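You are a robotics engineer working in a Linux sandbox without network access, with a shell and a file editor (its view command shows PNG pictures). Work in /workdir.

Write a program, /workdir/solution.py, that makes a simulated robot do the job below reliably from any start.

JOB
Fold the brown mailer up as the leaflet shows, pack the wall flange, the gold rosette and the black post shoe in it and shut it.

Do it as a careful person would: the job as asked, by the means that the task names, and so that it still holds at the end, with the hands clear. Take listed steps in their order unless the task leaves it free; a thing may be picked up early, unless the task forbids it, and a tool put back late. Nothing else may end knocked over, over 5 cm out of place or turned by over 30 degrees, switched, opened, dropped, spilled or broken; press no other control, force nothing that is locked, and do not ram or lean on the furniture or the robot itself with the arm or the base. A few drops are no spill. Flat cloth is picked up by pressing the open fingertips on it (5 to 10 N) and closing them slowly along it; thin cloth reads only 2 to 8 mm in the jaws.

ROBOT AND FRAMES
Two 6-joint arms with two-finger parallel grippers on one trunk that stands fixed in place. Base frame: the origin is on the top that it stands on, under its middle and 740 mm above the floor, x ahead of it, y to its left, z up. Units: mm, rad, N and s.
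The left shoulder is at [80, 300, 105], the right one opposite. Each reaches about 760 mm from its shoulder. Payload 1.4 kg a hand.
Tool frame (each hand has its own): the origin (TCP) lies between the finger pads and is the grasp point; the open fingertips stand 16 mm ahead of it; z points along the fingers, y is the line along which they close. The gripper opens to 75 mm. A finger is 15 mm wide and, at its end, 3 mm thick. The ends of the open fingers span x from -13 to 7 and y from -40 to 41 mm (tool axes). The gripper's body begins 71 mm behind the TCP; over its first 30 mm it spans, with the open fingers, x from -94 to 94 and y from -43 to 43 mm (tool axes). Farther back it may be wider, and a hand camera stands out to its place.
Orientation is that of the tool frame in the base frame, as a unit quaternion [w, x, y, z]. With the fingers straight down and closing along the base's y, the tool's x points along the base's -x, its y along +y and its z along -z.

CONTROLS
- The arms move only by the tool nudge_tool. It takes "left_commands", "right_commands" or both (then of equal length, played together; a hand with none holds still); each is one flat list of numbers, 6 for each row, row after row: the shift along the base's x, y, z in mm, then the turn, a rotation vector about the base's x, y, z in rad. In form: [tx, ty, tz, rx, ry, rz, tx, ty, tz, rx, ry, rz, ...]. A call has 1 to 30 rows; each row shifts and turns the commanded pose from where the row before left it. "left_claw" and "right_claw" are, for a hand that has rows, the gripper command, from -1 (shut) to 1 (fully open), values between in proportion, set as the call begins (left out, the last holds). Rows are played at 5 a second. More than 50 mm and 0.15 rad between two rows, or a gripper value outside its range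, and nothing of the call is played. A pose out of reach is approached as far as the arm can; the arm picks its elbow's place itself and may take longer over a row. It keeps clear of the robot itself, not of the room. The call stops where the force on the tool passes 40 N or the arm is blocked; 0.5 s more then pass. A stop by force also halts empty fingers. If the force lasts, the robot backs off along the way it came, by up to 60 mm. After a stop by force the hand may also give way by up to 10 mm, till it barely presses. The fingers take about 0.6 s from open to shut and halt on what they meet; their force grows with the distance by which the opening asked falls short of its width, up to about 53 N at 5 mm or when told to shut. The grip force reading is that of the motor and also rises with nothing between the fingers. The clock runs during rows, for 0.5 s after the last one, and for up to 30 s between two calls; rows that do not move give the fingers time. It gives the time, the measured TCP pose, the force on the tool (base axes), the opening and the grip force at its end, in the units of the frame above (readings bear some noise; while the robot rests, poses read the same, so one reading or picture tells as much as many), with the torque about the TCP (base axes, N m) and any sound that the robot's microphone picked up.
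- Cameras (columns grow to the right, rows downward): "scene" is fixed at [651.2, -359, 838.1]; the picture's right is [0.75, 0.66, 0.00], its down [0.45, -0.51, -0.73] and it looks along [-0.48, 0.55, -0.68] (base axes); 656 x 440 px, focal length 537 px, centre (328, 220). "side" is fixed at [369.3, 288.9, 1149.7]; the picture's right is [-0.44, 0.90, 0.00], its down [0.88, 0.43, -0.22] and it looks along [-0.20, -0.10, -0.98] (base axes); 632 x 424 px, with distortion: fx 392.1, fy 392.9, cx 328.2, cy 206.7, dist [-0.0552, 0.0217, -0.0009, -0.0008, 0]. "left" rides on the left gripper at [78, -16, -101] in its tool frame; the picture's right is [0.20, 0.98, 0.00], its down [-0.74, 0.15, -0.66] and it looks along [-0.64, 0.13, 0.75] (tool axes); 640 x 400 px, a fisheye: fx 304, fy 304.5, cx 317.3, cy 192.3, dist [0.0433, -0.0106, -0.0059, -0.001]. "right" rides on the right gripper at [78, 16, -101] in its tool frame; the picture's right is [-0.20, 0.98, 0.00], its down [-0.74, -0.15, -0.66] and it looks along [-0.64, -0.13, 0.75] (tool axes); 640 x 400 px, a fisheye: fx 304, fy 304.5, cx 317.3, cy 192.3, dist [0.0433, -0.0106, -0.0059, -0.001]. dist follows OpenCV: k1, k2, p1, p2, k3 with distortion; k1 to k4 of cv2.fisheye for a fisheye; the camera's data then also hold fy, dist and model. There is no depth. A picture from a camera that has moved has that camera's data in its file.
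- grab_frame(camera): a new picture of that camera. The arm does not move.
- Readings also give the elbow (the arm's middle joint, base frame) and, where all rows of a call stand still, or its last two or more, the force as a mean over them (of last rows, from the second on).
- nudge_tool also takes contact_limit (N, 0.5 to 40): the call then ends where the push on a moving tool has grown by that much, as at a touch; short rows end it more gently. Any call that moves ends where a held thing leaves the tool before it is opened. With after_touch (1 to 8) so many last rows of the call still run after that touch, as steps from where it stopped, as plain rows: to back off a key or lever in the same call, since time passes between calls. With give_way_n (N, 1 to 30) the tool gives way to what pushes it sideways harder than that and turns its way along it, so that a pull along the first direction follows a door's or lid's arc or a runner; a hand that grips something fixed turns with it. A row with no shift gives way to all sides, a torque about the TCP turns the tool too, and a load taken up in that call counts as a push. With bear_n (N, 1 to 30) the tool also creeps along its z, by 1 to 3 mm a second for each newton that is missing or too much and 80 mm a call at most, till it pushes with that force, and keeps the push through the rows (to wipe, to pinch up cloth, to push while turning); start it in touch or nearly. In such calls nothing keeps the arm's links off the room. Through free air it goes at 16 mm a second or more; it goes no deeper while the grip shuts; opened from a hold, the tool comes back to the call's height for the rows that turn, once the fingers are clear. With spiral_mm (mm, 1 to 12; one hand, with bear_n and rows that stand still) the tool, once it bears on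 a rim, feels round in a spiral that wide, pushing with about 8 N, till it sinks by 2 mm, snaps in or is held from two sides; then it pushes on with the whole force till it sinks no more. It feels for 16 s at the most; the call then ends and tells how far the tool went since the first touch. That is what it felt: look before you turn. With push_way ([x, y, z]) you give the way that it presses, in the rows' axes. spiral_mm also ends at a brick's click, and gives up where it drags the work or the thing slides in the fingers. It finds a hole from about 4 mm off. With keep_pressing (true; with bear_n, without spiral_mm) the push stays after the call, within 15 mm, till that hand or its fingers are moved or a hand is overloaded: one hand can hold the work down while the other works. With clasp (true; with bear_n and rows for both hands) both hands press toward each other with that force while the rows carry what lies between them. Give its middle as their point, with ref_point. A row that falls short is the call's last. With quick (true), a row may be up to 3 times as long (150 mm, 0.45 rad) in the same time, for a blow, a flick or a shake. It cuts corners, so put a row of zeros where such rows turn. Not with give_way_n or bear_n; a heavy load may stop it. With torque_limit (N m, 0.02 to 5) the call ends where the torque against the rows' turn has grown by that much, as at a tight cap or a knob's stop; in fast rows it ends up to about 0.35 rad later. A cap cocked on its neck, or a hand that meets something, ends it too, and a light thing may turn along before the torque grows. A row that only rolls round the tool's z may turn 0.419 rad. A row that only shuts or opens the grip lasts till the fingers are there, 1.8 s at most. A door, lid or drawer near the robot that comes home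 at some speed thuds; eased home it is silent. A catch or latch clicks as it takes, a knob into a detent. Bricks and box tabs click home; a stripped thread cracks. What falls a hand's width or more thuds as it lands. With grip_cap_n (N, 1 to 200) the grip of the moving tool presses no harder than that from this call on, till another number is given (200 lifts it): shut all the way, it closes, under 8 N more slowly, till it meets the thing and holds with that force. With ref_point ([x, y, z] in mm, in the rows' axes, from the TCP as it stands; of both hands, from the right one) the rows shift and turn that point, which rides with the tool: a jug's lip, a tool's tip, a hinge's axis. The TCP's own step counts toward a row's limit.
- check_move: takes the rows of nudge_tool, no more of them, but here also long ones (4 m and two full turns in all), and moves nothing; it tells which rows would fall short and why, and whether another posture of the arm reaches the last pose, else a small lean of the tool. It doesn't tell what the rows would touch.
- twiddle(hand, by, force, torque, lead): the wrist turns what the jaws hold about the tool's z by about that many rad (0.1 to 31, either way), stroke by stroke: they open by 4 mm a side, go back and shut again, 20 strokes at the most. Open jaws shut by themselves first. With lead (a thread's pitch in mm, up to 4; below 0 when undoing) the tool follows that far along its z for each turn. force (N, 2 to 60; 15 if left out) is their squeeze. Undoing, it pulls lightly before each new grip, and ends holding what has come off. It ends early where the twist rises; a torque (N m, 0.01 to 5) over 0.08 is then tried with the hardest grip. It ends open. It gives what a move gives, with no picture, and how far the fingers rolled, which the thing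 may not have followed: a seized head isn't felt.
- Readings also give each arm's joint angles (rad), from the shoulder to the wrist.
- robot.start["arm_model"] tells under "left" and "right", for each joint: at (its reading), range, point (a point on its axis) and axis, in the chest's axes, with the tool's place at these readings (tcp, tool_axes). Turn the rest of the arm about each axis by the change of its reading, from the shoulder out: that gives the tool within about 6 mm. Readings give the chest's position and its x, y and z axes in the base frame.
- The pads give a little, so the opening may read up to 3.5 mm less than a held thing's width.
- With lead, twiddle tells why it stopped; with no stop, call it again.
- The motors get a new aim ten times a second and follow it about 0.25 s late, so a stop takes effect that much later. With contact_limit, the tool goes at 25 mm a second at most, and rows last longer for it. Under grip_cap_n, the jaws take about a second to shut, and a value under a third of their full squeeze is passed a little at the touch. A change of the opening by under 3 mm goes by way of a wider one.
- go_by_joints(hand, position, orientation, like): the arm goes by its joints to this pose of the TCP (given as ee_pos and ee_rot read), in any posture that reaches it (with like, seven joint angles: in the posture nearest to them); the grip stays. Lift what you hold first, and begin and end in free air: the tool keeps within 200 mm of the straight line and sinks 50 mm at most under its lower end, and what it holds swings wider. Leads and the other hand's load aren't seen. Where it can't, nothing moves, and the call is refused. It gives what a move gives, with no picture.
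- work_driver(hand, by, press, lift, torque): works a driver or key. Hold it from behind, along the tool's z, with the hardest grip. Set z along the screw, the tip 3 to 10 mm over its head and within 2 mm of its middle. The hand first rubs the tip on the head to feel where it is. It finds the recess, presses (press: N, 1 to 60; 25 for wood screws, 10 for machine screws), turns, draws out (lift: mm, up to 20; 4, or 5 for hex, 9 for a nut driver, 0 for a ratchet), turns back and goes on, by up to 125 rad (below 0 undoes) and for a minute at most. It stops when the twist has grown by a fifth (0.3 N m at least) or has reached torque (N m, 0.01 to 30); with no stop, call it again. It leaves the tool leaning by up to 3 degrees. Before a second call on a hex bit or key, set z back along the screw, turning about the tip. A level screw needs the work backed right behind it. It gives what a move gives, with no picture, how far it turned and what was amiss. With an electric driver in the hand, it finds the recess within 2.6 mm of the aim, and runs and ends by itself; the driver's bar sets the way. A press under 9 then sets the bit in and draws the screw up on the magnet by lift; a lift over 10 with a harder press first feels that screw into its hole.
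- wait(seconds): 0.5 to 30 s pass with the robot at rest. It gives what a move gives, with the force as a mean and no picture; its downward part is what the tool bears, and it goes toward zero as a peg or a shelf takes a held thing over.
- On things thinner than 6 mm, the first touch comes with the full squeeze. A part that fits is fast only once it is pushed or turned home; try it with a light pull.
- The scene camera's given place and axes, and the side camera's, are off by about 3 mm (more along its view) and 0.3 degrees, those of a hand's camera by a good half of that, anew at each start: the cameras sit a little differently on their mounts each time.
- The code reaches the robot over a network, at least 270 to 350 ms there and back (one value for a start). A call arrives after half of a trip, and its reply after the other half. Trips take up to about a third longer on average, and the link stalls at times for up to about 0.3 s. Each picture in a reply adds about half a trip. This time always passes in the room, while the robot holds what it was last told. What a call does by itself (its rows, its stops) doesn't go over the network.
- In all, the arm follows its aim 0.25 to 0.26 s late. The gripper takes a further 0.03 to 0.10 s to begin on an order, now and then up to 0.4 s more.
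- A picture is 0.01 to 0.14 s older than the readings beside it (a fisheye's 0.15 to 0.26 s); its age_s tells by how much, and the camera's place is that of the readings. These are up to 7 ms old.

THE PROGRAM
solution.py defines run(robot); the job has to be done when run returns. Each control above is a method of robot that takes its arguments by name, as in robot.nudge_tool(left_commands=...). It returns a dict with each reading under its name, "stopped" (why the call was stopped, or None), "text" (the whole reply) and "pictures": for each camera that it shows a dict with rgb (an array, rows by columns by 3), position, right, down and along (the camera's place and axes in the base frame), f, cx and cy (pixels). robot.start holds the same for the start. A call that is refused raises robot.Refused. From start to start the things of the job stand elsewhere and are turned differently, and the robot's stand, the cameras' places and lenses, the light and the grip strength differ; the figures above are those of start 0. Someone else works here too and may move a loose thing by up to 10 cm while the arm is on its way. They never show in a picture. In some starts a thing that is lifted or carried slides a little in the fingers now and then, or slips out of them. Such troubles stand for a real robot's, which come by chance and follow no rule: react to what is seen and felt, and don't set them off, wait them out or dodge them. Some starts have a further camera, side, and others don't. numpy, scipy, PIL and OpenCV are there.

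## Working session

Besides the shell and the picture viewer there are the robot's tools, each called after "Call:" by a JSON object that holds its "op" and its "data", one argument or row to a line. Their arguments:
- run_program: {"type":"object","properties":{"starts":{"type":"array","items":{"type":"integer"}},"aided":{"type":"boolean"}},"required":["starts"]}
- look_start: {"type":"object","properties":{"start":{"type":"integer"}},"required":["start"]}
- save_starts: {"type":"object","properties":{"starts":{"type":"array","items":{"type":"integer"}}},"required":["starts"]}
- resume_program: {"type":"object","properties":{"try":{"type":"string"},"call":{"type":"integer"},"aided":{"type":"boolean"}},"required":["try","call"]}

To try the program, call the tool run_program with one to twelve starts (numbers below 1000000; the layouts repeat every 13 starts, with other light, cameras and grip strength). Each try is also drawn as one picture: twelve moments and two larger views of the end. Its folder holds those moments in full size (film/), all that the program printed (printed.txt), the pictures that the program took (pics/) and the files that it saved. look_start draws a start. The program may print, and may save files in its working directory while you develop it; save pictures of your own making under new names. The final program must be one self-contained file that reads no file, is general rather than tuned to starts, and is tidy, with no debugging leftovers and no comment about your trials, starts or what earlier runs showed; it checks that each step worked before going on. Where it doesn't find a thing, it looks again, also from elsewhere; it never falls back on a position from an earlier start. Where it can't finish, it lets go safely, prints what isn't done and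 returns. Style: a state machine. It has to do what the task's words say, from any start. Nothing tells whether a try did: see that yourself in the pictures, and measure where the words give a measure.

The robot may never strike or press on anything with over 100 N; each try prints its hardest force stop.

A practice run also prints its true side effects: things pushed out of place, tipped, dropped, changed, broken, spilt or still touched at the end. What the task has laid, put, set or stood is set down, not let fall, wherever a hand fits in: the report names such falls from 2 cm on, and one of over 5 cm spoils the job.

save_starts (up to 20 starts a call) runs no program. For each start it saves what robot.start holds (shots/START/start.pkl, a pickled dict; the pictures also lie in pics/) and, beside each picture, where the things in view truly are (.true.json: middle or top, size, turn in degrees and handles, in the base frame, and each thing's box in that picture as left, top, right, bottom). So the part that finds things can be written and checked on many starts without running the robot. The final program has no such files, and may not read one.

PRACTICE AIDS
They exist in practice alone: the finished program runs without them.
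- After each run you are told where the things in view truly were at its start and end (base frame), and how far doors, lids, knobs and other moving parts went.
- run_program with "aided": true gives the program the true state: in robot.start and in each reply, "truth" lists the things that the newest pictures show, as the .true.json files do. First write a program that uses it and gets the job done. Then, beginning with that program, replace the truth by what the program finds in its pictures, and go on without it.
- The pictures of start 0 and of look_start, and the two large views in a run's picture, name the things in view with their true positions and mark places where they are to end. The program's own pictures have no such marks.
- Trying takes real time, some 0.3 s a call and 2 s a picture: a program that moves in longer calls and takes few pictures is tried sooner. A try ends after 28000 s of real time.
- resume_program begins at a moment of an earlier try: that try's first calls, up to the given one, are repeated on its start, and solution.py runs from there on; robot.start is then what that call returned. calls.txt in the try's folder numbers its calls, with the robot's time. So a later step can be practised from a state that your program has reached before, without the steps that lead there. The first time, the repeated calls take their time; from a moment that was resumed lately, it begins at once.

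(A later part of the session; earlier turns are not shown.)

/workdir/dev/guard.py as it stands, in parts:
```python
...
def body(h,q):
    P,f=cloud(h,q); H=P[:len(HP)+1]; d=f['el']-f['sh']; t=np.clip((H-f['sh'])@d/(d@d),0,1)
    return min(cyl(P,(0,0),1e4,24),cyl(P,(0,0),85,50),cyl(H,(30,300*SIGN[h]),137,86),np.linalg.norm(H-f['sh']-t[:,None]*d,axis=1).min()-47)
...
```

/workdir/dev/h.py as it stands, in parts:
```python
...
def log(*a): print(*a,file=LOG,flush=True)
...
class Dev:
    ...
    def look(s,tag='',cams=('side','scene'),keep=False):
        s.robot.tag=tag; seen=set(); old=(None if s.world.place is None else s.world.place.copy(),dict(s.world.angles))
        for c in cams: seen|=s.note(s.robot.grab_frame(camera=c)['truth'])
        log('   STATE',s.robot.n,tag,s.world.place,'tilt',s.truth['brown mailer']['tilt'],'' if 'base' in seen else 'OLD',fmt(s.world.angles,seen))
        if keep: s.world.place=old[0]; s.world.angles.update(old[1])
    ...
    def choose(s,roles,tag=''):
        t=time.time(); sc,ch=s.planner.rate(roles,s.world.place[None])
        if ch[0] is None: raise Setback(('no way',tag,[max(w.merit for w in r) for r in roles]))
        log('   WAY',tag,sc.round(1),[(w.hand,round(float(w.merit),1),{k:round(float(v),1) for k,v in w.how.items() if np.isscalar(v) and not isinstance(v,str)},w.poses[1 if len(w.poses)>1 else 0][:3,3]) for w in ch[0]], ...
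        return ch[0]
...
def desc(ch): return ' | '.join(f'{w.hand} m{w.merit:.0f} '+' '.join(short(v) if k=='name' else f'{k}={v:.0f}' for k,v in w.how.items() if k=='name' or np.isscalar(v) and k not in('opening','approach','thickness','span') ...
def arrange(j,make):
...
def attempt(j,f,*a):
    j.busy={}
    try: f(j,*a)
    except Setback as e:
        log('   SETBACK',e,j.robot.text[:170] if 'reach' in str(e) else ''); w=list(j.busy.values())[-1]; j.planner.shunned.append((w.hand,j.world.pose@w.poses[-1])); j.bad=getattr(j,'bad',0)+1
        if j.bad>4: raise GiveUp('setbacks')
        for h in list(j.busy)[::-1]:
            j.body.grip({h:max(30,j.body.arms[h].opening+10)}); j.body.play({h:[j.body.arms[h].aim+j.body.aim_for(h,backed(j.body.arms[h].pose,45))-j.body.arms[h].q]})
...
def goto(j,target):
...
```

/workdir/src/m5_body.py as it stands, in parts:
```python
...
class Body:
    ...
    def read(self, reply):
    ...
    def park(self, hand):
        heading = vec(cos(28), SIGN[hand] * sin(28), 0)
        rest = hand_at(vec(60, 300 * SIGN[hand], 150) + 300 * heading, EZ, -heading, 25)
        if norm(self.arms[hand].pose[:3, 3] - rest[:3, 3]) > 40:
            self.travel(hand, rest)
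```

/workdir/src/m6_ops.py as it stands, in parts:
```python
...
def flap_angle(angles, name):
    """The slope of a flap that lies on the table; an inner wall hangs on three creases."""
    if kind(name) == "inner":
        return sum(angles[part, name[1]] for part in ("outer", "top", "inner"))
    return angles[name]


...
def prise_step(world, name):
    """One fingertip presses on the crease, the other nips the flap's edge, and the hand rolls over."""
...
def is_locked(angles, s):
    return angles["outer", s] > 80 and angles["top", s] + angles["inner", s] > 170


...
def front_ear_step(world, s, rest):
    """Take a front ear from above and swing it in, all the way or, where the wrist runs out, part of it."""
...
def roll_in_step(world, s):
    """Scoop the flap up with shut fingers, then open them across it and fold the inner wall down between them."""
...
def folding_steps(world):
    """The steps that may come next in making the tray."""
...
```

```bash
cd /workdir; cat src/m6_ops.py
```

```text
# ------------------------------------------------------------------------------- folding steps

LID_STATION = (130, 0, -90)         # where the back wall is best raised
MAIN_STATION = (225, 0, -90)        # and where both hands reach all of the mailer
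UPRIGHT = 93.0      # where a long wall stops, with its ears on the base
FLAP_LENGTH = {"front": 70.5, "back ear": 52.0, "front ear": 52.0, "inner": 69.0}
FLAP_SPOTS = {"front": (-78, -45, 45, 78), "back ear": (0,), "inner": (0,)}     # along the hinge


def kind(name):
    return name if isinstance(name, str) else name[0]


def backed(pose, distance):
    """The hand drawn back along its fingers."""
    return pose @ shift((0, 0, -distance))


def raised(pose, height):
    return shift(height * EZ) @ pose


def flap_angle(angles, name):
    """The slope of a flap that lies on the table; an inner wall hangs on three creases."""
    if kind(name) == "inner":
        return sum(angles[part, name[1]] for part in ("outer", "top", "inner"))
    return angles[name]


def approach(job, way, opening):
    """Take the hand to where a stroke begins and look at the mailer once more from there."""
    job.busy[way.hand] = way
    job.body.travel(way.hand, job.world.pose @ way.poses[0], opening)
    job.confirm(way.hand)
    poses = job.world.pose @ way.poses
    if not job.body.can_reach(way.hand, [Push(pose, -press * EZ) for pose, press in zip(poses, way.how.get("press", [0] * 30))]):
        raise Setback("the stroke is out of reach")
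    return poses


def prise_step(world, name):
    """One fingertip presses on the crease, the other nips the flap's edge, and the hand rolls over."""
    panel, span = PANELS[name], FLAP_LENGTH[kind(name)] * cos(flap_angle(world.angles, name))
    opening = min(75.0, span + 10)
    inset = max(opening - span - 5, 1)
    ways = []
    for hand, spot, side, tilt, roll in itertools.product(HANDS, FLAP_SPOTS[kind(name)], (1, -1), (0, 15, 30), (46, 40, 34)):
        pivot = panel.hinge + spot * panel.axis - inset * panel.out + CARD / 2 * EZ
        level = hand_at(pivot + opening / 2 * panel.out, EZ, side * panel.axis, tilt)
        keys = [(raised(level, 45), opening, world.angles)]
        keys += [(turn(panel.axis, a, pivot) @ level, opening, world.having({name: world.angles[name] + a})) for a in (0, roll)]
        ways.append(stroke(hand, keys, (name, panel.parent, "base"), (46 - roll) / 2 + tilt / 8, press=(0, 25, 25),
                           name=name, level=level, pivot=pivot, opening=opening, span=span, roll=roll))
    return Step(f"prise up the {kind(name)}", prise, [ways], [world.having({name: a}) for a in (20, 50)],
                -12 * (flap_angle(world.angles, name) > 12))


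def prise(job, way):
    name, level, pivot, opening, span = (way.how[key] for key in ("name", "level", "pivot", "opening", "span"))
    approach(job, way, opening)
    body, arm, box, panel, hand = job.body, job.body.arms[way.hand], job.world.pose, PANELS[name], way.hand
    inward = -np.sign(level[:3, 1] @ panel.out)
    force = -25 * EZ - 2 * box[:3, :3] @ panel.out
    down = turn(panel.axis, -2.2, pivot) @ level
    down = raised(down, body.touch_down(hand, box @ down))
    body.move(hand, Push(box @ down, force, 0.45 * inward * opening), step=12)
    down = shift((span / 2 - 2 - (down[:3, 3] - panel.hinge) @ panel.out) * panel.out) @ down
    body.move(hand, *[Push(box @ down, force, 0.45 * inward * span)] * 4, opening=span - 4, grip_cap_n=25)
    body.grip({hand: 0}, 16)
    if arm.opening < span - 12:
        body.move(hand, box @ down, box @ raised(down, 30), opening=opening)
        raise Setback("the fingertip missed the flap's edge")
    pivot = down[:3, 3] - span / 2 * panel.out
    rolled = [box @ turn(panel.axis, a, pivot) @ down for a in np.linspace(6, way.how["roll"] + 2, 8)]
    body.play({hand: [body.aim_for(hand, Push(pose, share * force, inward * span / 2))
                      for pose, share in zip(rolled, np.linspace(1, 0.55, 8))]})
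    body.wait(4)
    body.move(hand, *[Push(rolled[-1], -12 * EZ, inward * span / 2)] * 2, rolled[-1], opening=span + 10, grip_cap_n=60)
    body.move(hand, backed(rolled[-1], 15), raised(backed(rolled[-1], 30), 25))
    job.world.angles[name] = set_after(job.world.angles[name] + way.how["roll"])


def hold_on(name, point, heading, side):
    """The hand on the flat blank with a point of a panel between its pads and its wrist off along heading."""
    panel = PANELS[name]
    up = cos(heading) * panel.out + sin(heading) * panel.axis
    return hand_at(panel.hinge + point[0] * panel.out + point[1] * panel.axis, up, side * np.cross(up, EZ))


def clasping(hand, name, hold, states, opening=24.0, approach=45.0, touched=(), penalty=0.0, **how):
    """A stroke in which the hand takes a panel between its pads and leads it through these hinge angles."""
    poses = [unfold(angles)[name] @ hold for angles in states]
    keys = [(backed(poses[0], approach), opening, states[0]), (poses[0], opening, states[0])]
    keys += [(pose, 3.0, angles) for pose, angles in zip(poses[1:], states[1:])]
    return stroke(hand, keys, (name, *touched), penalty, name=name, hold=hold, opening=opening, approach=approach, **how)


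def flap_holds(name, overlap):
    """Ways to hold a flap that stands up from the table, with how far the hand is tilted."""
    depth = FLAP_LENGTH[kind(name)] - overlap
    return [(hold_on(name, (depth, spot), 0, side) @ turn(EY, -tilt), tilt)
            for spot in FLAP_SPOTS[kind(name)] for side in (1, -1) for tilt in (0, 15, 30)]


def crease_step(world, name, rest):
    """Take a raised flap between the pads and bend it so far that it springs back to rest, or part of that way."""
    panel, length, slope = PANELS[name], FLAP_LENGTH[kind(name)], world.angles[name]
    ways = []
    for (askew, penalty), part in itertools.product(((0, 0), (14, 0), (26, 0), (36, 3), (45, 10)), (False, True)):
        first, last = slope + askew, 108 if part else held_for(rest)
        overlap = min(26, (length * sin(slope) - 6) / sin(first))
        if not 42 < first < 100 or overlap < 8 or (part and slope > 52):
            continue
        opening = overlap * np.tan(np.radians(askew)) + 19
        edge = [length * (cos(a) * panel.out + sin(a) * EZ) for a in (slope, first)]
        inward = cos(first) * EZ - sin(first) * panel.out
        offset = shift(edge[0] - edge[1] + (opening / 2 - 9) * inward)
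        states = [world.having({name: a}) for a in (first, (first + last) / 2, last)]
        for hand, (hold, tilt) in itertools.product(HANDS, flap_holds(name, overlap)):
            poses = [unfold(angles)[name] @ hold for angles in states]
            keys = [(backed(offset @ poses[0], 40), opening, world.angles), (offset @ poses[0], opening, world.angles)]
            keys += [(pose, CARD, angles) for pose, angles in zip(poses, states)]
            ways.append(stroke(hand, keys, (name,), penalty + 7 * part + tilt / 8, name=name, hold=hold,
                               opening=opening, first=first, last=last))
    return Step(f"fold the {kind(name)}", crease, [ways], [world.having({name: a}) for a in (slope, 60, 100, 140)], 2)


def crease(job, way):
    body, world, hand = job.body, job.world, way.hand
    name, hold, last = way.how["name"], way.how["hold"], way.how["last"]
    astride, goal = approach(job, way, way.how["opening"])[1:3]
    body.move(hand, astride, step=20)
    body.grip({hand: 0}, 15)
    body.move(hand, *blend(astride, goal, 4), opening=0, grip_cap_n=60)
    check_pads(job, hand, CARD)
    world.angles[name] = way.how["first"]
    lead(job, hand, name, hold, {name: last}, press=8 if name == "front" else 3.5)
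    body.wait(5)
    lead(job, hand, name, hold, {name: set_after(last)})
    let_go(job, hand)


def pinch(job, hand, thickness, force=60):
    """Close the pads, lightly at first."""
    job.body.grip({hand: 0}, 15)
    job.body.squeeze(hand, force)
    check_pads(job, hand, thickness)


def check_pads(job, hand, thickness):
    if abs(job.body.arms[hand].opening + 0.7 - thickness) > 1.0 + thickness / 6:
        let_go(job, hand, 25 + thickness)
        raise Setback("the card is not between the pads")


def lead(job, hand, name, hold, goal, press=0.0, **options):
    """Lead the held panel to other hinge angles."""
    world = job.world
    steps = int(max(abs(goal[k] - world.angles[k]) for k in goal) // 8) + 1
    states = [world.having({k: world.angles[k] + (a - world.angles[k]) * (i + 1) / steps for k, a in goal.items()})
              for i in range(steps)]
    job.body.move(hand, *[Push(world.pose @ unfold(a)[name] @ hold, -press * EZ) for a in states], **options)
    world.angles.update(goal)


def let_go(job, hand, opening=26.0, distance=45.0):
    body = job.body
    body.grip({hand: opening})
    pose = body.arms[hand].pose
    body.move(hand, backed(pose, distance / 2), backed(pose, distance))


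# ------------------------------------------------------------------------ holding and sliding

def is_locked(angles, s):
    return angles["outer", s] > 80 and angles["top", s] + angles["inner", s] > 170


def wall_holds(world, s, **how):
    """Ways to take a finished side wall, three layers thick, from above."""
    ways = []
    for hand, y, camera, tilt in itertools.product(HANDS, (-15, 10), (-EY, EY), (0, 20, 35, 50)):
        pose = hand_at(vec(s * 95, y, 44), EZ, camera, tilt * -camera[1])
        keys = [(backed(pose, 45), 36, world.angles), (pose, 36, world.angles)]
        touched = [(part, s) for part in ("outer", "top", "inner", "front ear", "back ear")]
        ways.append(stroke(hand, keys, touched, tilt / 20, opening=36.0, thickness=10.0, **how))
    return ways


def sliding_holds(world):
    """Ways to take hold of something that stands up from the mailer, to slide it by.

    A flap is held a little farther folded than it stands, since any bending back takes set out of its crease."""
    angles, ways = world.angles, []
    for s in (1, -1):
        if is_locked(angles, s):
            ways += wall_holds(world, s)
    if ways:
        return ways
    for name in ["front"] + [("back ear", s) for s in (1, -1) if angles["back"] < 8]:
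        if 55 < angles[name] < 105:
            ways += [clasping(hand, name, hold, [world.having({name: angles[name] + 4})], penalty=tilt / 8, thickness=CARD)
                     for hand in HANDS for hold, tilt in flap_holds(name, 26)]
    return ways


def take_hold(job, way):
    """Close the pads on an upright wall; returns the hand's pose in the mailer's axes."""
    body, world, hand = job.body, job.world, way.hand
    hold = approach(job, way, way.how["opening"])[-1]
    body.move(hand, hold, step=20)
    pinch(job, hand, way.how["thickness"], 40)
    pose = body.arms[hand].pose
    world.place[:2] += ((pose - hold)[:3, 3] @ hold[:3, 1]) * hold[:2, 1]
    return way.poses[-1]


def slide(job, way, path):
    """Slide the mailer through the places of a path."""
    job.body.park(OTHER[way.hand])
    hold = take_hold(job, way)
    path = path.copy()
    path[:, 2] = np.unwrap(path[:, 2], period=360)
    path[1:-1] = (path[:-2] + 2 * path[1:-1] + path[2:]) / 4
    job.body.move(way.hand, *[Push(on_table(place) @ hold, -0.5 * EZ) for place in path[1:]], step=18)
    job.world.place = (path[-1] + (0, 0, wrap(path[-1, 2]) - path[-1, 2]))
    let_go(job, way.hand, way.how["opening"])


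def pressing_ways(world, s):
    """Ways to pin the blank to the table with the open fingertips, on the flap of one side."""
    spots = [(("outer", s), 140)] + [(("inner", s), x) for x in (185, 215)]
    ways = []
    for hand, (name, x), heading, tilt in itertools.product(HANDS, spots, range(0, 360, 45), (0, 25)):
        if unfold(world.angles)[name][2, 2] > cos(4):
            pose = hand_at(vec(s * x, 0, CARD), EZ, vec(cos(heading), sin(heading), 0), tilt)
            keys = [(raised(pose, 60), 50, world.angles), (pose, 50, world.angles)]
            ways.append(stroke(hand, keys, [(part, s) for part in ("outer", "top", "inner")], tilt / 8, press=(0, 18)))
    return ways


def press_down(job, way):
    pose = approach(job, way, 50)[1]
    job.body.move(way.hand, Push(raised(pose, job.body.touch_down(way.hand, pose)), -18 * EZ), step=15)


def lift_off(job, way):
    pose = job.body.arms[way.hand].pose
    job.body.move(way.hand, pose, raised(pose, 15), raised(pose, 60), step=20)


# --------------------------------------------------------------------------- ears and back wall

def front_ear_step(world, s, rest):
    """Take a front ear from above and swing it in, all the way or, where the wrist runs out, part of it."""
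    name, ways = ("front ear", s), []
    first = world.angles[name]
    for hand, side, tilt, last in itertools.product(HANDS, (1, -1), (0, 8, 15, 30), (80, 100, held_for(rest))):
        part = last < 120
        if not (part and first > 25):
            hold = hold_on(name, (34, s * 10), s * (90 - tilt), side)
            states = [world.having({name: a}) for a in np.linspace(first, last, 5)]
            ways.append(clasping(hand, name, hold, states, penalty=5 * part + 2 * (last < 90), last=last, thickness=CARD))
    sweep = [world.having({name: a}) for a in (first, 45, 90)]
    return Step("fold in a front ear", fold_front_ear, [ways, pressing_ways(world, -s)], sweep, 2 * (first > 25))


def clasp(job, way):
    """Close the pads on a panel as it stands; returns the hold in the panel's axes."""
    job.body.move(way.hand, approach(job, way, way.how["opening"])[1], step=20)
    pinch(job, way.hand, CARD)
    return way.how["hold"]


def fold_front_ear(job, way, holder):
    name, last = way.how["name"], way.how["last"]
    press_down(job, holder)
    hold = clasp(job, way)
    lead(job, way.hand, name, hold, {name: last})
    job.body.wait(5)
    lead(job, way.hand, name, hold, {name: set_after(last)})
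    let_go(job, way.hand)
    lift_off(job, holder)


def back_wall_ways(world, sides, swings, press):
    """Take a folded back ear from above. The hand swings the wall up by it until it leans clear of the lid;
    from there, pressing the ear down levers the wall upright while the ear turns between the pads."""
    ways, first = [], world.angles["back"]
    spots = ((42, 24), (41, 35), (38, 46))      # out from the wall, up from the wall's crease
    for hand, s, side, lean, swing, (out, up) in itertools.product(HANDS, sides, (1, -1), (38, 44, 52), swings, spots):
        name, middle = ("back ear", s), min(first + swing, UPRIGHT)

        def key(back, leaning):
            angles = world.having({name: 90, "back": back})
            return unfold(angles)[name] @ backed(hold_on(name, (out, s * (29.5 - up)), s * (leaning - back), side), -10), CARD, angles

        keys = [key(back, lean - middle + back) for back in np.linspace(first, middle, 3)]
        keys += [key(back, lean) for back in np.linspace(middle, UPRIGHT, 3)[1:]]
        keys[:1] = [(backed(keys[0][0], away), 24, keys[0][2]) for away in (50, 0)]
        if out * sin(middle) - up * cos(middle) > 13:
            ways.append(stroke(hand, keys, (name,), (UPRIGHT - middle) / 10, press=[0, 0, 8, 8, press, press], name=name,
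                               hold=inverse(unfold(keys[-1][2])[name]) @ keys[-1][0], opening=24.0, lean=lean, swing=swing, up=up))
    return ways


def back_wall_step(world):
    sweep = [world.having({"back": a}) for a in (8, 30, 92)]
    return Step("raise the back wall", raise_back_wall, [back_wall_ways(world, (1, -1), (50, 60, 70), 14)], sweep)


def swing_back_wall(job, way):
    body, hand = job.body, way.hand
    clasp(job, way)
    poses = job.world.pose @ way.poses
    legs = [[Push(pose, -press * EZ) for pose in blend(a, b, 3)] for a, b, press in zip(poses[1:], poses[2:], way.how["press"][2:])]
    body.move(hand, *legs[0], *legs[1])
    body.grip({hand: 0}, 16)
    body.move(hand, *legs[2], *legs[3], legs[3][-1], step=15)
    job.world.angles.update({way.how["name"]: 90, "back": UPRIGHT})


def raise_back_wall(job, way):
    """The mailer would tip over backwards if the wall were left much lower than this leaves it."""
    swing_back_wall(job, way)
    job.body.wait(7)
    job.body.squeeze(way.hand)
    lead(job, way.hand, way.how["name"], way.how["hold"], {"back": 47}, press=2)
    let_go(job, way.hand)


# ---------------------------------------------------------------------------------- side walls

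def side_hand(s, x, z, lean, tilt, opening, finger):
    """The hand across a side wall with its inner (1) or outer (-1) fingertip at x, z; it leans out and tilts to the front."""
    up, across = vec(s * sin(lean), 0, cos(lean)), vec(s * cos(lean), 0, -sin(lean))
    return hand_at(vec(s * x, -9, z) + finger * opening / 2 * across, up, -EY, tilt)


def roll_in_step(world, s):
    """Scoop the flap up with shut fingers, then open them across it and fold the inner wall down between them."""
    upright = world.having({"back": 89})
    ways = []
    for hand, low, high, early, tilt in itertools.product(HANDS, (45, 30), (45, 35, 25), (0, 15, 30), (20, 30, 40)):
        half = (early + tilt) / 2
        # (x, z, lean, tilt, opening, finger) of the hand; (outer wall, inner wall's slope) that go with it
        course = [((268, 50, low, early, 0, 1), (0, 20)), ((252, 6, low, early, 0, 1), (0, 20)),
                  ((233, 7, low, early, 0, 1), (0, 20)), ((222, 42, low, early, 0, 1), (4, 42)),
                  ((199, 78, (low + high) / 2, half, 0, 1), (17, 62)), ((162, 99, high, tilt, 0, 1), (40, 86)),
                  ((118, 108, high, tilt, 68, 1), (66, 108)), ((82, 98, high, tilt, 68, 1), (89, 128)),
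                  ((105, 46, high * 0.8, tilt, 60, -1), (89, 178)), ((104, 32, 10, tilt, 46, -1), (89, 235)),
                  ((103, 30, 0, tilt, 20, -1), (89, 260))]
        keys = [(side_hand(s, *at), at[4], {**upright, ("outer", s): outer, ("top", s): (slope - outer) / 2, ("inner", s): (slope - outer) / 2})
                for at, (outer, slope) in course]
        keys.append((backed(keys[-1][0], 70), 30, keys[-1][2]))
        touched = [(part, s) for part in ("outer", "top", "inner", "front ear", "back ear")]
        ways.append(stroke(hand, keys, touched, (90 - low - high) / 6, s=s, low=low, high=high, early=early, tilt=tilt,
                           openings=[key[1] for key in keys]))
    holds = wall_holds(world, -s) if is_locked(world.angles, -s) else back_wall_ways(world, (-s,), (90,), 8)
    return Step("roll in a side wall", roll_in, [ways, holds], [{**upright, ("outer", s): a} for a in (15, 45)])


def roll_in(job, way, holder):
    body, world, hand, s = job.body, job.world, way.hand, way.how["s"]
    by_ear = "name" in holder.how
    if by_ear:
        lead(job, holder.hand, holder.how["name"], clasp(job, holder), {"back": 88}, press=6)
    else:
        body.move(holder.hand, Push(world.pose @ take_hold(job, holder), -12 * EZ))
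    job.peek(holder.hand)
    poses = approach(job, way, 0)
    for i, (before, pose, opening) in enumerate(zip(poses, poses[1:-1], way.how["openings"][1:])):
        body.move(hand, *blend(before, pose, 4), opening=opening, step=20)
        if i in (4, 7, 8, 9): job.peek(holder.hand)
    body.grip({hand: 0}, 30)
    job.peek(holder.hand)
    let_go(job, hand, 40, 70)
    job.peek(holder.hand)
    body.move(holder.hand, body.arms[holder.hand].pose)
    let_go(job, holder.hand, holder.how["opening"])


def folding_steps(world):
    """The steps that may come next in making the tray."""
    angles, steps = world.angles, []
    flaps = [name for name in ("front", ("back ear", 1), ("back ear", -1)) if angles[name] < 85 and angles["back"] < 20]
    for name in flaps:
        onward = dict(outcome=world.having({name: 88.0}), station=LID_STATION)
        if angles[name] < 42:
            steps.append(replace(prise_step(world, name), **onward))
        if angles[name] > 12:
            steps.append(replace(crease_step(world, name, 93 if name == "front" else 91), **onward))
    if "front" in flaps and sliding_holds(world):
        steps = [step for step in steps if step.outcome["front"] > 80]
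    if not steps and angles["back"] < 30:
        steps.append(back_wall_step(world))
    steps = steps or [front_ear_step(world, s, 90) for s in (1, -1) if angles["front ear", s] < 80]
    steps = steps or [prise_step(world, ("inner", s)) for s in (1, -1) if flap_angle(angles, ("inner", s)) < 12]
    return steps or [roll_in_step(world, s) for s in (1, -1) if not is_locked(angles, s)]
```

```bash
cd /workdir; cat dev/h.py dev/load.py dev/seq.py dev/fm.py dev/t11.py last.sh lg.sh mont.py crop.py
```

```text
"""dev harness: truth-based looks, logging"""
import sys,os,pickle,glob,time,traceback
sys.path.insert(0,'/workdir/dev')
from load import load
load(globals())
np.set_printoptions(precision=1,suppress=True,linewidth=200)
LOG=open('log.txt','w')
def log(*a): print(*a,file=LOG,flush=True)
NAMES={'front wall':'front','back wall':'back','lid':'lid','tuck flap':'tuck'}
for w,s in (('left',-1),('right',1)):
    for a,b in (('front ear','front ear'),('back ear','back ear'),('outer wall','outer'),('wall top','top'),('inner wall','inner'),('lid wing','wing')): NAMES[w+' '+a]=(b,s)
def short(n): return n if isinstance(n,str) else ('R' if n[1]>0 else 'L')+{'front ear':'Fe','back ear':'Be','outer':'o','top':'t','inner':'i','wing':'w'}[n[0]]
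def fmt(a,seen=None): return ' '.join(f"{short(n)}={v:.0f}{'' if seen is None or n in seen else '?'}" for n,v in a.items() if abs(v)>1)
class Spy:
    def __init__(s,r): s.r=r; s.n=0; s.start=dict(r.start); s.Refused=r.Refused; s.shots=[]; s.tag=''; s.last=r.start
    def __getattr__(s,n):
        def f(**k):
            r=getattr(s.r,n)(**k); s.n+=1; s.text=r['text']
            if 'left_ee_pos' in r: s.last=r
            if n=='nudge_tool':
                ex={a:str(b)[:200] for a,b in r.items() if b and('out of reach' in a or a=='stopped' or 'sound' in a or 'heard' in a)}
                s.job.body.read(r); log(s.n,*[s.job.tips(h) for h in HANDS if h+'_commands' in k],ex or '')
                if 'click' in r['text'] or 'thud' in r['text']: log('   SOUND',[l for l in r['text'].split('\n') if 'click' in l or 'thud' in l])
            if n=='grab_frame':
                c=k['camera']; p=r['pictures'][c]
                pickle.dump(dict(cam=c,tag=s.tag,pic=p,truth=r.get('truth'),read={a:b for a,b in s.last.items() if a not in('pictures','truth','text')}),open(f'p{s.n:03d}.pkl','wb'))
                cv2.imwrite(f's{s.n:03d}_{c}_{s.tag}.png',p['rgb'][:,:,::-1])
            return r
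        return f
class Dev:
    def __init__(s,robot):
        s.robot=Spy(robot); s.robot.job=s; s.world=World(); s.truth={}
        s.start=int(os.getcwd().split('start')[-1].split('_')[0]); resumed='arm_model' not in robot.start
        if 'left_ee_pos' not in s.robot.start: s.robot.start=s.robot.wait(seconds=.5)
        s.body=Body(s.robot,s.world); s.planner=s.body.planner
        for h,x in pickle.load(open(f'/workdir/dev/cal{s.start}.pkl','rb')).items(): s.body.arms[h].offsets=x
        s.note(robot.start.get('truth') or []); s.world.free_x=(-190,700)
        for f in glob.glob(f'/workdir/shots/{s.start}/pics/*.true.json'):
            import json
            for t in json.load(open(f))['things']:
                if t['name']=='leaflet' and t['centre'][0]>0: s.world.free_x=(-400,436)
                if t['name']=='gold rosette': s.world.board=on_table([*t['centre'][:2],t['yaw']])
    def tips(s,h):
        a=s.body.arms[h]; B=np.eye(4) if s.world.place is None else s.world.pose; P=inverse(B)@a.pose; t=carry(P,np.array([[0,a.opening/2,0],[0,-a.opening/2,0]]))
        f=lambda v,d=0:','.join(f'{x:.{d}f}' for x in v)
        return f"{h[0].upper()} ({f(t[0,:2])},{t[0,2]:.1f})({f(t[1,:2])},{t[1,2]:.1f}) up({f(-P[:3,2],2)}) F({f(B[:3,:3].T@a.force)}) w{a.opening:.1f} g{s.body.reply.get(h+'_grip_force',0):.0f}"
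    def note(s,T):
        seen=set()
        for t in T:
            s.truth[t['name']]=t; n=NAMES.get(t['name'].replace('brown mailer ',''))
            if n: s.world.angles[n]=t['now']; seen.add(n)
            if t['name']=='brown mailer': s.world.place=vec(*t['centre'][:2],t['yaw']); seen.add('base')
        return seen
    def look(s,tag='',cams=('side','scene'),keep=False):
        s.robot.tag=tag; seen=set(); old=(None if s.world.place is None else s.world.place.copy(),dict(s.world.angles))
        for c in cams: seen|=s.note(s.robot.grab_frame(camera=c)['truth'])
        log('   STATE',s.robot.n,tag,s.world.place,'tilt',s.truth['brown mailer']['tilt'],'' if 'base' in seen else 'OLD',fmt(s.world.angles,seen))
        if keep: s.world.place=old[0]; s.world.angles.update(old[1])
    def peek(s,h): s.look('p',s.peeks or (h,),keep=True)
    peeks=None
    def confirm(s,h): s.look('c',(h,))
    def choose(s,roles,tag=''):
        t=time.time(); sc,ch=s.planner.rate(roles,s.world.place[None])
        if ch[0] is None: raise Setback(('no way',tag,[max(w.merit for w in r) for r in roles]))
        log('   WAY',tag,sc.round(1),[(w.hand,round(float(w.merit),1),{k:round(float(v),1) for k,v in w.how.items() if np.isscalar(v) and not isinstance(v,str)},w.poses[1 if len(w.poses)>1 else 0][:3,3]) for w in ch[0]],f'{time.time()-t:.1f}s')
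        return ch[0]
    def err(s,h,pose):
        e=s.body.arms[h].pose; log('   err',h,s.world.pose[:3,:3].T@(e[:3,3]-pose[:3,3]),s.world.pose[:3,:3].T@np.degrees(rotvec(e[:3,:3]@pose[:3,:3].T)))
def guarded(f):
    def run(robot):
        j=Dev(robot)
        try: f(j)
        except Exception as e:
            log('STOP',repr(e),[(os.path.basename(x.filename),x.lineno) for x in traceback.extract_tb(e.__traceback__)]); j.look('stop')
    return run

def desc(ch): return ' | '.join(f'{w.hand} m{w.merit:.0f} '+' '.join(short(v) if k=='name' else f'{k}={v:.0f}' for k,v in w.how.items() if k=='name' or np.isscalar(v) and k not in('opening','approach','thickness','span'))+f' {w.poses[1][:3,3].round()}' for w in ch)
def arrange(j,make):
    w,p=j.world,j.planner
    for n in range(5):
        t=time.time(); v,st,ch,legs=p.choose(make(w),n<3)
        if st is None: raise Setback('no way')
        if not legs: break
        log('   MOVE',st.name,'to',legs[-1][1][-1],round(v,1),f'{time.time()-t:.0f}s')
        for way,path in legs:
            log('   leg',way.hand,way.how.get('name'),len(path),path[0],path[-1]); attempt(j,lambda j,way:slide(j,way,path),way); j.look('moved',(way.hand,'side'))
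            d=w.place-path[-1]
            if norm(vec(d[0],d[1],2*wrap(d[2])))>25: break
    for h in HANDS:
        if h!=ch[-1].hand: j.body.park(h)
    log('   WAY',st.name,round(v,1),desc(ch),f'{time.time()-t:.0f}s'); return st,ch
def attempt(j,f,*a):
    j.busy={}
    try: f(j,*a)
    except Setback as e:
        log('   SETBACK',e,j.robot.text[:170] if 'reach' in str(e) else ''); w=list(j.busy.values())[-1]; j.planner.shunned.append((w.hand,j.world.pose@w.poses[-1])); j.bad=getattr(j,'bad',0)+1
        if j.bad>4: raise GiveUp('setbacks')
        for h in list(j.busy)[::-1]:
            j.body.grip({h:max(30,j.body.arms[h].opening+10)}); j.body.play({h:[j.body.arms[h].aim+j.body.aim_for(h,backed(j.body.arms[h].pose,45))-j.body.arms[h].q]})
def advance(j,make,until=None,n=30):
    names=[]
    for k in range(n):
        S=make(j.world)
        if not S or S[0].name==until: break
        names.append(str(sorted(x.name for x in S))+str(len(S)))
        if names[-5:].count(names[-1])>4 or abs(j.truth["brown mailer"]["tilt"])>8: raise GiveUp("no progress")
        st,ch=arrange(j,make); attempt(j,st.run,*ch); j.look('f',[x.hand for x in ch]+['side','scene'])
def goto(j,target):
    w,p=j.world,j.planner; target=vec(*target)
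    for k in range(2):
        d=w.place-target; d[2]=wrap(d[2])
        if np.abs(d*(1,1,2)).max()<10: return
        F=Floor(p,sliding_holds(w)); D=F.grid-target; D[...,2]=wrap(D[...,2]); D=norm(D*(1,.6,2)); c=np.unravel_index((D+.05*F.effort).argmin(),F.effort.shape)
        if D[c]>25: raise GiveUp(('no path',F.grid[c]))
        legs=F.legs(c) or [(j.choose([sliding_holds(w)])[0],w.place[None].copy())]
        legs[-1]=(legs[-1][0],np.vstack([legs[-1][1],target]))
        for way,path in legs:
            log('   leg',way.hand,way.how.get('name'),len(path),path[0],path[-1]); attempt(j,lambda j,way:slide(j,way,path),way); j.look('moved',(way.hand,'side'))
def do(j,step):
    ch=j.choose(step.roles,step.name)
    for h in HANDS:
        if h!=ch[-1].hand: j.body.park(h)
    j.busy={}; step.run(j,*ch); j.look('f',[x.hand for x in ch]+['side','scene'])
import glob
def source(pat='m*.py'): return ''.join(open(f).read() for f in sorted(glob.glob('/workdir/src/'+pat)))
def load(g,pat='m*.py'):
    for f in sorted(glob.glob('/workdir/src/'+pat)): exec(compile(open(f).read(),f,'exec'),g)
from t11 import *
STOP=os.environ.get('STOP','fold in a front ear')
def apply(w,st,ch):
    a=w.angles; h=ch[0].how; f=st.run
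    if f is prise: a[h['name']]=0.45*(a[h['name']]*2+h['roll'])
    elif f is raise_back_wall: a['back']=46
    elif f is roll_in: s=h['s']; a.update({'back':90,('outer',s):90,('top',s):90,('inner',s):90})
    else: a[h['name']]=set_after(h['last'])
    return f"{f.__name__[:2]}{short(h['name']) if 'name' in h else ''}:{ch[0].hand[0]}"
def sim(lay,dp=(0,0,0),make=None):
    w,p=mk(lay); w.place=LAY[lay]['p']+dp; out=[]
    for k in range(30):
        S=folding_steps(w)
        if not S: break
        if S[0].name==STOP: break
        v,st,ch,legs=p.choose(S)
        if legs: P=legs[-1][1][-1]; out.append(f'-{len(legs)}>({P[0]:.0f},{P[1]:.0f},{wrap(P[2]):.0f})'); w.place=P.copy()
        if st is None: out.append('STUCK '+S[0].name); break
        sc=p.rate(st.roles,w.place[None])[0][0]; out.append(apply(w,st,ch)+f'{sc:.0f}')
    return out,w,p
if __name__=='__main__':
    for lay in map(int,sys.argv[1:]):
        t=time.time(); o=sim(lay)[0]; print(lay,LAY[lay]['p'],' '.join(o),f'{time.time()-t:.0f}s',flush=True)
from t11 import *
def fmap(w,p,step,xs=(130,170,210,250),ys=(-120,-60,0,60,120),yaws=range(-150,-29,20)):
    P=np.array([(x,y,a) for x in xs for a in yaws for y in ys],float)
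    room=np.min([w.head_room(P,a) for a in step.sweep]+[w.standing_room(P)],0)
    sc,ch=p.rate(step.roles,P); sc=np.where(room>3,sc,-1)
    print(step.name,'   yaw',list(yaws),'y',ys)
    for x,row in zip(xs,sc.reshape(len(xs),len(list(yaws)),len(ys))): print(x,' | '.join(' '.join(' #' if v<0 else ' .' if v<=0 else f'{v:2.0f}' for v in r) for r in row))
    for i in np.argsort(-sc)[:3]:
        if ch[i]: print('  ',P[i],round(sc[i]),desc(ch[i]))
    return P,sc,ch
if __name__=='__main__':
    w,p=mk(12); w.angles.update({'front':83,('back ear',1):88,('back ear',-1):86})
    S=back_wall_step(w); print([(x.how['lean'],x.how['swing'],round(x.merit),x.poses[-1][:3,3].round()) for x in S.roles[0][:36] if x.merit>0][:9]); fmap(w,p,S)
    w.angles.update({'back':45,('front ear',1):88,('front ear',-1):86,('inner',1):25,('inner',-1):25})
    fmap(w,p,roll_in_step(w,1))
from h import *
import json
LAY={}
for s in range(13):
    for f in glob.glob(f'/workdir/shots/{s}/pics/*.true.json'):
        for t in json.load(open(f))['things']:
            if t['name']=='brown mailer': LAY.setdefault(s,{})['p']=vec(*t['centre'][:2],t['yaw'])
            if t['name']=='gold rosette': LAY.setdefault(s,{})['b']=on_table([*t['centre'][:2],t['yaw']])
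def mk(s=None):
    w=World(); w.free_x=(-400,436) if s in(7,8,11,12,None) else (-190,700); w.board=None if s is None else LAY[s]['b']; return w,Planner({h:Arm(h) for h in HANDS},w)
if __name__=='__main__':
    w,p=mk(); P=np.array([LAY[s]['p'] for s in range(13)])
    for n in ('front',('back ear',1),('back ear',-1),('inner',1),('inner',-1)):
        t=time.time(); a=p.rate(prise_ways(w,n),P); b=p.rate(crease_ways(w,n,88),P)
        print(n,round(time.time()-t,1)); print('  prise ',a[0].round(),[c and c[0].hand[0]+str(c[0].how['roll']) for c in a[1]]); print('  crease',b[0].round(),[c and c[0].hand[0] for c in b[1]])
        print('  room  ',w.standing_room(P,w.having({n:60})).round())
#!/bin/bash
# usage: last.sh [cols scale glob]
d=$(ls -d /workdir/runs/* | tail -1); echo $d
sed -E "s, R\[[^]]*\] F\[[^]]*\] w75 $,," $d/log.txt > /tmp/l.txt; cut -c1-${W:-260} /tmp/l.txt | sed -e 's/the force on the tool changed by as much.*/touch/' | grep -E "${G:-.}"
[ -n "$1" ] && python3 /workdir/mont.py /workdir/v/a.png $1 $2 $d/s${3:-??_*}.png
W=${W:-170} /workdir/last.sh | sed -E 's/ [A-Za-z]+=[-0-9]+\?//g; s/ up\(([^)]*)\)/ u(\1)/; s/0\.([0-9][0-9])/.\1/g'; date
import sys,cv2,numpy as np
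def mont(files,out,cols=3,scale=1.0):
    ims=[cv2.imread(f) for f in files]
    ims=[i for i in ims if i is not None]
    h=max(i.shape[0] for i in ims); w=max(i.shape[1] for i in ims)
    rows=(len(ims)+cols-1)//cols
    M=np.zeros((rows*h,cols*w,3),np.uint8)
    for k,i in enumerate(ims):
        M[(k//cols)*h:(k//cols)*h+i.shape[0],(k%cols)*w:(k%cols)*w+i.shape[1]]=i
    if scale!=1: M=cv2.resize(M,None,fx=scale,fy=scale,interpolation=cv2.INTER_AREA if scale<1 else cv2.INTER_CUBIC)
    cv2.imwrite(out,M)
if __name__=='__main__':
    mont(sys.argv[4:],sys.argv[1],int(sys.argv[2]),float(sys.argv[3]))
import cv2,glob,sys,numpy as np
# crop.py run x0 y0 w h scale cols n...
run,x,y,w,h,sc,cols=sys.argv[1],*map(int,sys.argv[2:6]),float(sys.argv[6]),int(sys.argv[7])
d=glob.glob(f'/workdir/runs/{run}_*')[0]
ims=[cv2.resize(cv2.imread(glob.glob(f'{d}/s{int(n):03d}_*')[0])[y:y+h,x:x+w],None,fx=sc,fy=sc,interpolation=cv2.INTER_CUBIC if sc>1 else cv2.INTER_AREA) for n in sys.argv[8:]]
H,W=max(i.shape[0] for i in ims),max(i.shape[1] for i in ims)
ims=[np.pad(i,((0,H-i.shape[0]),(0,W-i.shape[1]),(0,0))) for i in ims]
ims+=[ims[0]*0]*(-len(ims)%cols)
cv2.imwrite('/workdir/v/a.png',np.vstack([np.hstack(ims[i:i+cols]) for i in range(0,len(ims),cols)]))
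```

View /workdir/start0/pics/000_scene.png

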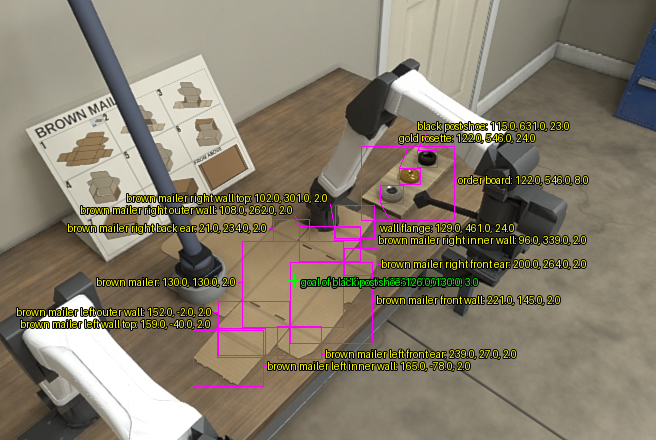

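```bash
cd /workdir; G='STATE|WAY|MOVE' ; grep -E "$G" runs/045_start12/log.txt | cut -c1-200 | sed -E 's/ [A-Za-z]+=[-0-9]+\?//g' | tail -30; ls runs/045_start12 | head -20; cat shots/12/pics/000_scene.true.json | head -c 2500
```

```text
   STATE 58 c [ 188.  -94. -142.] tilt 0  front=30 LBe=85
   STATE 70 f [ 188.  -93. -142.] tilt 0  front=60 LBe=85
   WAY fold the front 19.8 right m18 front first=86 last=156 [ 45. -83.  37.] 12s
   STATE 73 c [ 188.  -93. -142.] tilt 0  front=60 RBe=16 LBe=85
   STATE 85 f [ 190.  -96. -142.] tilt 0  front=87 RFe=-13 RBe=16 LFe=-13 LBe=85
   MOVE fold the back ear to [118.   3. -94.] 13.4 5s
   STATE 89 c [ 190.  -96. -142.] tilt 0  front=87 LFe=-13 LBe=85
   STATE 98 moved [119.  -9. -94.] tilt 0  front=87 RBe=16 LFe=-13 LBe=83
   MOVE fold the back ear to [119.  24. -82.] 14.3 4s
   STATE 100 c [119.  -9. -94.] tilt 0  front=87 LFe=-13 LBe=83
   STATE 109 moved [118.  18. -82.] tilt 0  front=86 LFe=-13 LBe=81
   WAY fold the back ear 17.5 right m15 RBe first=52 last=108 [135.  86.  10.] 8s
   STATE 112 c [118.  18. -82.] tilt 0  front=86 RFe=-13 RBe=16 LBe=81
   STATE 124 f [116.  20. -82.] tilt 0  front=86 RFe=-13 RBe=61 LBe=81
   WAY fold the back ear 19.3 left m17 RBe first=87 last=152 [112.  86.  21.] 9s
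   STATE 128 c [116.  20. -82.] tilt 0  front=86 RFe=-13 RBe=61 LBe=81
   STATE 140 f [118.  19. -81.] tilt 0  front=86 RFe=-13 RBe=90 LBe=81
   WAY raise the back wall 15.0 left m13 LBe lean=44 swing=70 [-95.  76.  34.] 3s
   STATE 142 c [118.  19. -81.] tilt 0  front=86 RBe=90 LFe=-13 LBe=81
   STATE 148 f [118.  19. -81.] tilt 0  RBe=90 LFe=-13 LBe=81
   WAY raise the back wall 13.7 right m12 RBe lean=44 swing=58 [95. 78. 34.] 6s
   STATE 151 c [118.  19. -81.] tilt 0  front=86 RFe=-13 RBe=90 LBe=81
   STATE 158 p [105.  16. -82.] tilt 0  front=94 back=27 RFe=-13 RBe=90 LBe=81
   STATE 164 p [105.  16. -82.] tilt 0  front=94 back=30 RFe=-13 RBe=90 LBe=81
   STATE 170 f [106.  18. -82.] tilt 0  front=92 back=7 RFe=-13 RBe=89 LBe=81
   WAY raise the back wall 7.8 right m7 RBe lean=44 swing=58 [95. 72. 36.] 3s
   STATE 172 c [106.  18. -82.] tilt 0  front=91 back=7 RFe=-13 RBe=89 LBe=81
   STATE 179 p [106.  17. -82.] tilt 0  front=90 back=64 RFe=-13 RBe=89 LBe=81
   STATE 185 p [107.  17. -82.] tilt 0  front=90 back=92 RFe=-13 RBe=89 LBe=81
   STATE 191 f [109.  17. -82.] tilt 0  front=87 back=47 RFe=-13 RBe=90 LBe=81
calls.txt
film
film.png
log.txt
p001.pkl
p002.pkl
p005.pkl
p013.pkl
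p014.pkl
p017.pkl
p025.pkl
p026.pkl
p029.pkl
p039.pkl
p040.pkl
p041.pkl
p043.pkl
p053.pkl
p054.pkl
p055.pkl
{"time_s": 0.0, "things": [{"name": "brown mailer", "centre": [132.0, -75.0, 2.0], "size": [196.0, 113.0, 3.0], "yaw": -97.0, "tilt": 0, "foot_top_z": [0.0, 3.0], "box": [311, 268, 426, 354]}, {"name": "wall flange", "centre": [171.0, -455.0, 24.0], "size": [54.0, 54.0, 17.0], "yaw": -122.0, "tilt": 0, "foot_top_z": [15.0, 32.0], "box": [442, 192, 457, 209]}, {"name": "brown mailer inside", "top": [136.0, -76.0, 3.0], "size": [152.0, 86.0], "yaw": -97.0}, {"name": "gold rosette", "centre": [243.0, -500.0, 24.0], "size": [50.0, 50.0, 17.0], "yaw": -122.0, "tilt": 0, "foot_top_z": [15.0, 32.0], "box": [427, 174, 448, 189]}, {"name": "black post shoe", "centre": [315.0, -545.0, 23.0], "size": [48.0, 48.0, 16.0], "yaw": -122.0, "tilt": 0, "foot_top_z": [15.0, 31.0], "box": [413, 156, 432, 171]}, {"name": "order board", "centre": [243.0, -500.0, 8.0], "size": [110.0, 260.0, 15.0], "yaw": -122.0, "tilt": 0, "foot_top_z": [0.0, 15.0], "box": [395, 154, 461, 223]}, {"name": "brown mailer left lid wing", "centre": [326.0, 16.0, 2.0], "handles": [[340.0, 42.0, 2.0]], "moves": "turns", "axis": [0.99, -0.12, 0.0], "pivot": [322.0, -10.0, 2.0], "now": 0.0, "shut_open": [90.0, 0.0], "box": [241, 267, 290, 299]}, {"name": "brown mailer left inner wall", "centre": [157.0, 134.0, 2.0], "handles": [[160.0, 161.0, 2.0]], "moves": "turns", "axis": [0.99, -0.12, 0.0], "pivot": [153.0, 99.0, 2.0], "now": 0.0, "shut_open": [90.0, 0.0], "box": [249, 341, 320, 403]}, {"name": "brown mailer left back ear", "centre": [236.0, 33.0, 2.0], "handles": [[235.0, 53.0, 2.0]], "moves": "turns", "axis": [0.99, -0.12, 0.0], "pivot": [236.0, 8.0, 2.0], "now": 0.0, "shut_open": [90.0, 0.0], "box": [273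, 296, 311, 330]}, {"name": "brown mailer left wall top", "centre": [152.0, 96.0, 2.0], "moves": "turns", "axis": [0.99, -0.12, 0.0], "pivot": [152.0, 93.0, 2.0], "now": 0.0, "shut_open": [90.0, 0.0], "box": [280, 339, 323, 379]}, {"name": "brown mailer left outer wall", "centre": [148.0, 58.0, 2.0], "moves": "turns", "axis": [0.99, -0.12, 0.0], "pivot": [144.0, 22.0, 2.0], "now": -0.0, "shut_open": [90.0, 0.0], "box": [281, 317, 354, 379]}, {"name": "brown mailer right inner wall", "centre": [108.0, -285.0, 2.0], "handles": [[105.0, -312.0, 2.0]], "moves": "turns", "axis": [-0.99, 0.12, 0.0], "pivot": [112.0, -250.0, 2.0], "now": 0.0, "shut_open": [90.0, 0.0], "box": [408, 237, 452, 276]}, {"name": "brown mailer right wall top", "centre": [112.0, -247.0, 2.0], "moves": "turns", "axis": [-0.99, 0.
```

```bash
cd /workdir; python3 - <<'E'
import re
s=open('src/m6_ops.py').read()
s=s.replace('''    steps = steps or [front_ear_step(world, s, 90) for s in (1, -1) if angles["front ear", s] < 80]
    steps = steps or [prise_step(world, ("inner", s)) for s in (1, -1) if flap_angle(angles, ("inner", s)) < 12]
    return steps or [roll_in_step(world, s) for s in (1, -1) if not is_locked(angles, s)]''','''    steps = steps or ([front_ear_step(world, s, 90) for s in (1, -1) if angles["front ear", s] < 80]
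                      + [prise_step(world, ("inner", s)) for s in (1, -1) if flap_angle(angles, ("inner", s)) < 12
                         and angles["front ear", -s] >= 80])
    return steps or [roll_in_step(world, s) for s in (1, -1) if not is_locked(angles, s)]''')
open('src/m6_ops.py','w').write(s)
E
cat > solution.py <<'E'
import sys; sys.path.insert(0,'/workdir/dev')
from h import *
@guarded
def run(j):
    j.look('a',('side','scene','left'))
    goto(j,(222,0,-90))
    w=j.world
    for k in range(9):
        S=folding_steps(w)
        if S[0].name.startswith('roll'): break
        v,st,ch,legs=j.planner.choose(S,False)
        if st is None:
            st,ch=arrange(j,folding_steps)
        else:
            for h in HANDS:
                if h!=ch[-1].hand: j.body.park(h)
            log('   WAY',st.name,round(v,1),desc(ch))
        attempt(j,st.run,*ch); j.look('f',[ch[0].hand,'side'])
E
```

```text
(no output)
```

Call:
{"op": "resume_program", "data": {
  "try": "045_start12",
  "call": 273,
  "aided": true
}}

```text
start 12: the program ran to its end; ended at 868 s after 127 calls; force stops 0; side effects: none; picture: runs/050_start12/film.png
truly, at the start (base frame, mm): brown mailer middle [132.0, -75.0, 2.0], turned -97.0 degrees; wall flange middle [171.0, -455.0, 24.0], turned -122.0 degrees; brown mailer inside top [136.0, -76.0, 3.0], turned -97.0 degrees; gold rosette middle [243.0, -500.0, 24.0], turned -122.0 degrees; black post shoe middle [315.0, -545.0, 23.0], turned -122.0 degrees; order board middle [243.0, -500.0, 8.0], turned -122.0 degrees; brown mailer left lid wing middle [326.0, 16.0, 2.0], turned to 0.0 degrees (shut 90.0, open 0.0); brown mailer left inner wall middle [157.0, 134.0, 2.0], turned to 0.0 degrees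 (shut 90.0, open 0.0); brown mailer left back ear middle [236.0, 33.0, 2.0], turned to 0.0 degrees (shut 90.0, open 0.0); brown mailer left wall top middle [152.0, 96.0, 2.0], turned to 0.0 degrees (shut 90.0, open 0.0); brown mailer left outer wall middle [148.0, 58.0, 2.0], turned to -0.0 degrees (shut 90.0, open 0.0); brown mailer right inner wall middle [108.0, -285.0, 2.0], turned to 0.0 degrees (shut 90.0, open 0.0); brown mailer right wall top middle [112.0, -247.0, 2.0], turned to 0.0 degrees (shut 90.0, open 0.0); brown mailer lid middle [314.0, -97.0, 2.0], turned to -0.0 degrees (shut 90.0, open 0.0); brown mailer tuck flap middle [400.0, -107.0, 2.0], turned to -0.0 degrees (shut 90.0, open 0.0); leaflet middle [540.0, -106.0, 133.0], turned -89.0 degrees
truly, at the end (base frame, mm): brown mailer middle [223.0, 5.0, 2.0], turned -87.0 degrees; wall flange middle [171.0, -455.0, 24.0], turned -122.0 degrees; brown mailer inside top [227.0, 5.0, 3.0], turned -87.0 degrees; gold rosette middle [243.0, -500.0, 24.0], turned -122.0 degrees; black post shoe middle [315.0, -545.0, 23.0], turned -122.0 degrees; brown mailer left inner wall middle [214.0, 215.0, 10.0], turned to 14.3 degrees (shut 90.0, open 0.0); brown mailer left wall top middle [216.0, 178.0, 2.0], turned to -0.9 degrees (shut 90.0, open 0.0); brown mailer left outer wall middle [217.0, 139.0, 2.0], turned to 0.1 degrees (shut 90.0, open 0.0); brown mailer left front ear middle [186.0, 100.0, 37.0], turned to 87.2 degrees (shut 90.0, open 0.0); brown mailer left back ear middle [282.0, 103.0, 43.0], turned to 88.7 degrees (shut 90.0, open 0.0); brown mailer left lid wing middle [365.0, 125.0, 89.0], turned to 0.5 degrees (shut 90.0, open 0.0); order board middle [243.0, -500.0, 8.0], turned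 -122.0 degrees; brown mailer front wall middle [165.0, 2.0, 37.0], turned to 86.7 degrees (shut 90.0, open 0.0); brown mailer back wall middle [305.0, 9.0, 26.0], turned to 44.3 degrees (shut 90.0, open 0.0); brown mailer lid middle [370.0, 12.0, 89.0], turned to -0.4 degrees (shut 90.0, open 0.0); brown mailer right front ear middle [194.0, -92.0, 37.0], turned to 87.6 degrees (shut 90.0, open 0.0)
truly, parts that move: brown mailer left lid wing turns from 90 (shut) to 0 (open) degrees: 0 at the start, 0 to 0.6 on the way, 0.5 at the end; brown mailer left inner wall turns from 90 (shut) to 0 (open) degrees: 0 at the start, 0 to 34 on the way, 14.3 at the end; brown mailer left back ear turns from 90 (shut) to 0 (open) degrees: 0 at the start, 0 to 88.7 on the way, 88.7 at the end; brown mailer left wall top turns from 90 (shut) to 0 (open) degrees: 0 at the start, -0.9 to 3 on the way, -0.9 at the end; brown mailer left outer wall turns from 90 (shut) to 0 (open) degrees: -0 at the start, -0.2 to 0.3 on the way, 0.1 at the end; brown mailer right inner wall turns from 90 (shut) to 0 (open) degrees: 0 at the start, 0 to 42 on the way, 19.3 at the end; brown mailer right wall top turns from 90 (shut) to 0 (open) degrees: 0 at the start, -0.7 to 1.9 on the way, -0.6 at the end; brown mailer lid turns from 90 (shut) to 0 (open) degrees: -0 at the start, -0.4 to -0 on the way, -0.4 at the end
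```

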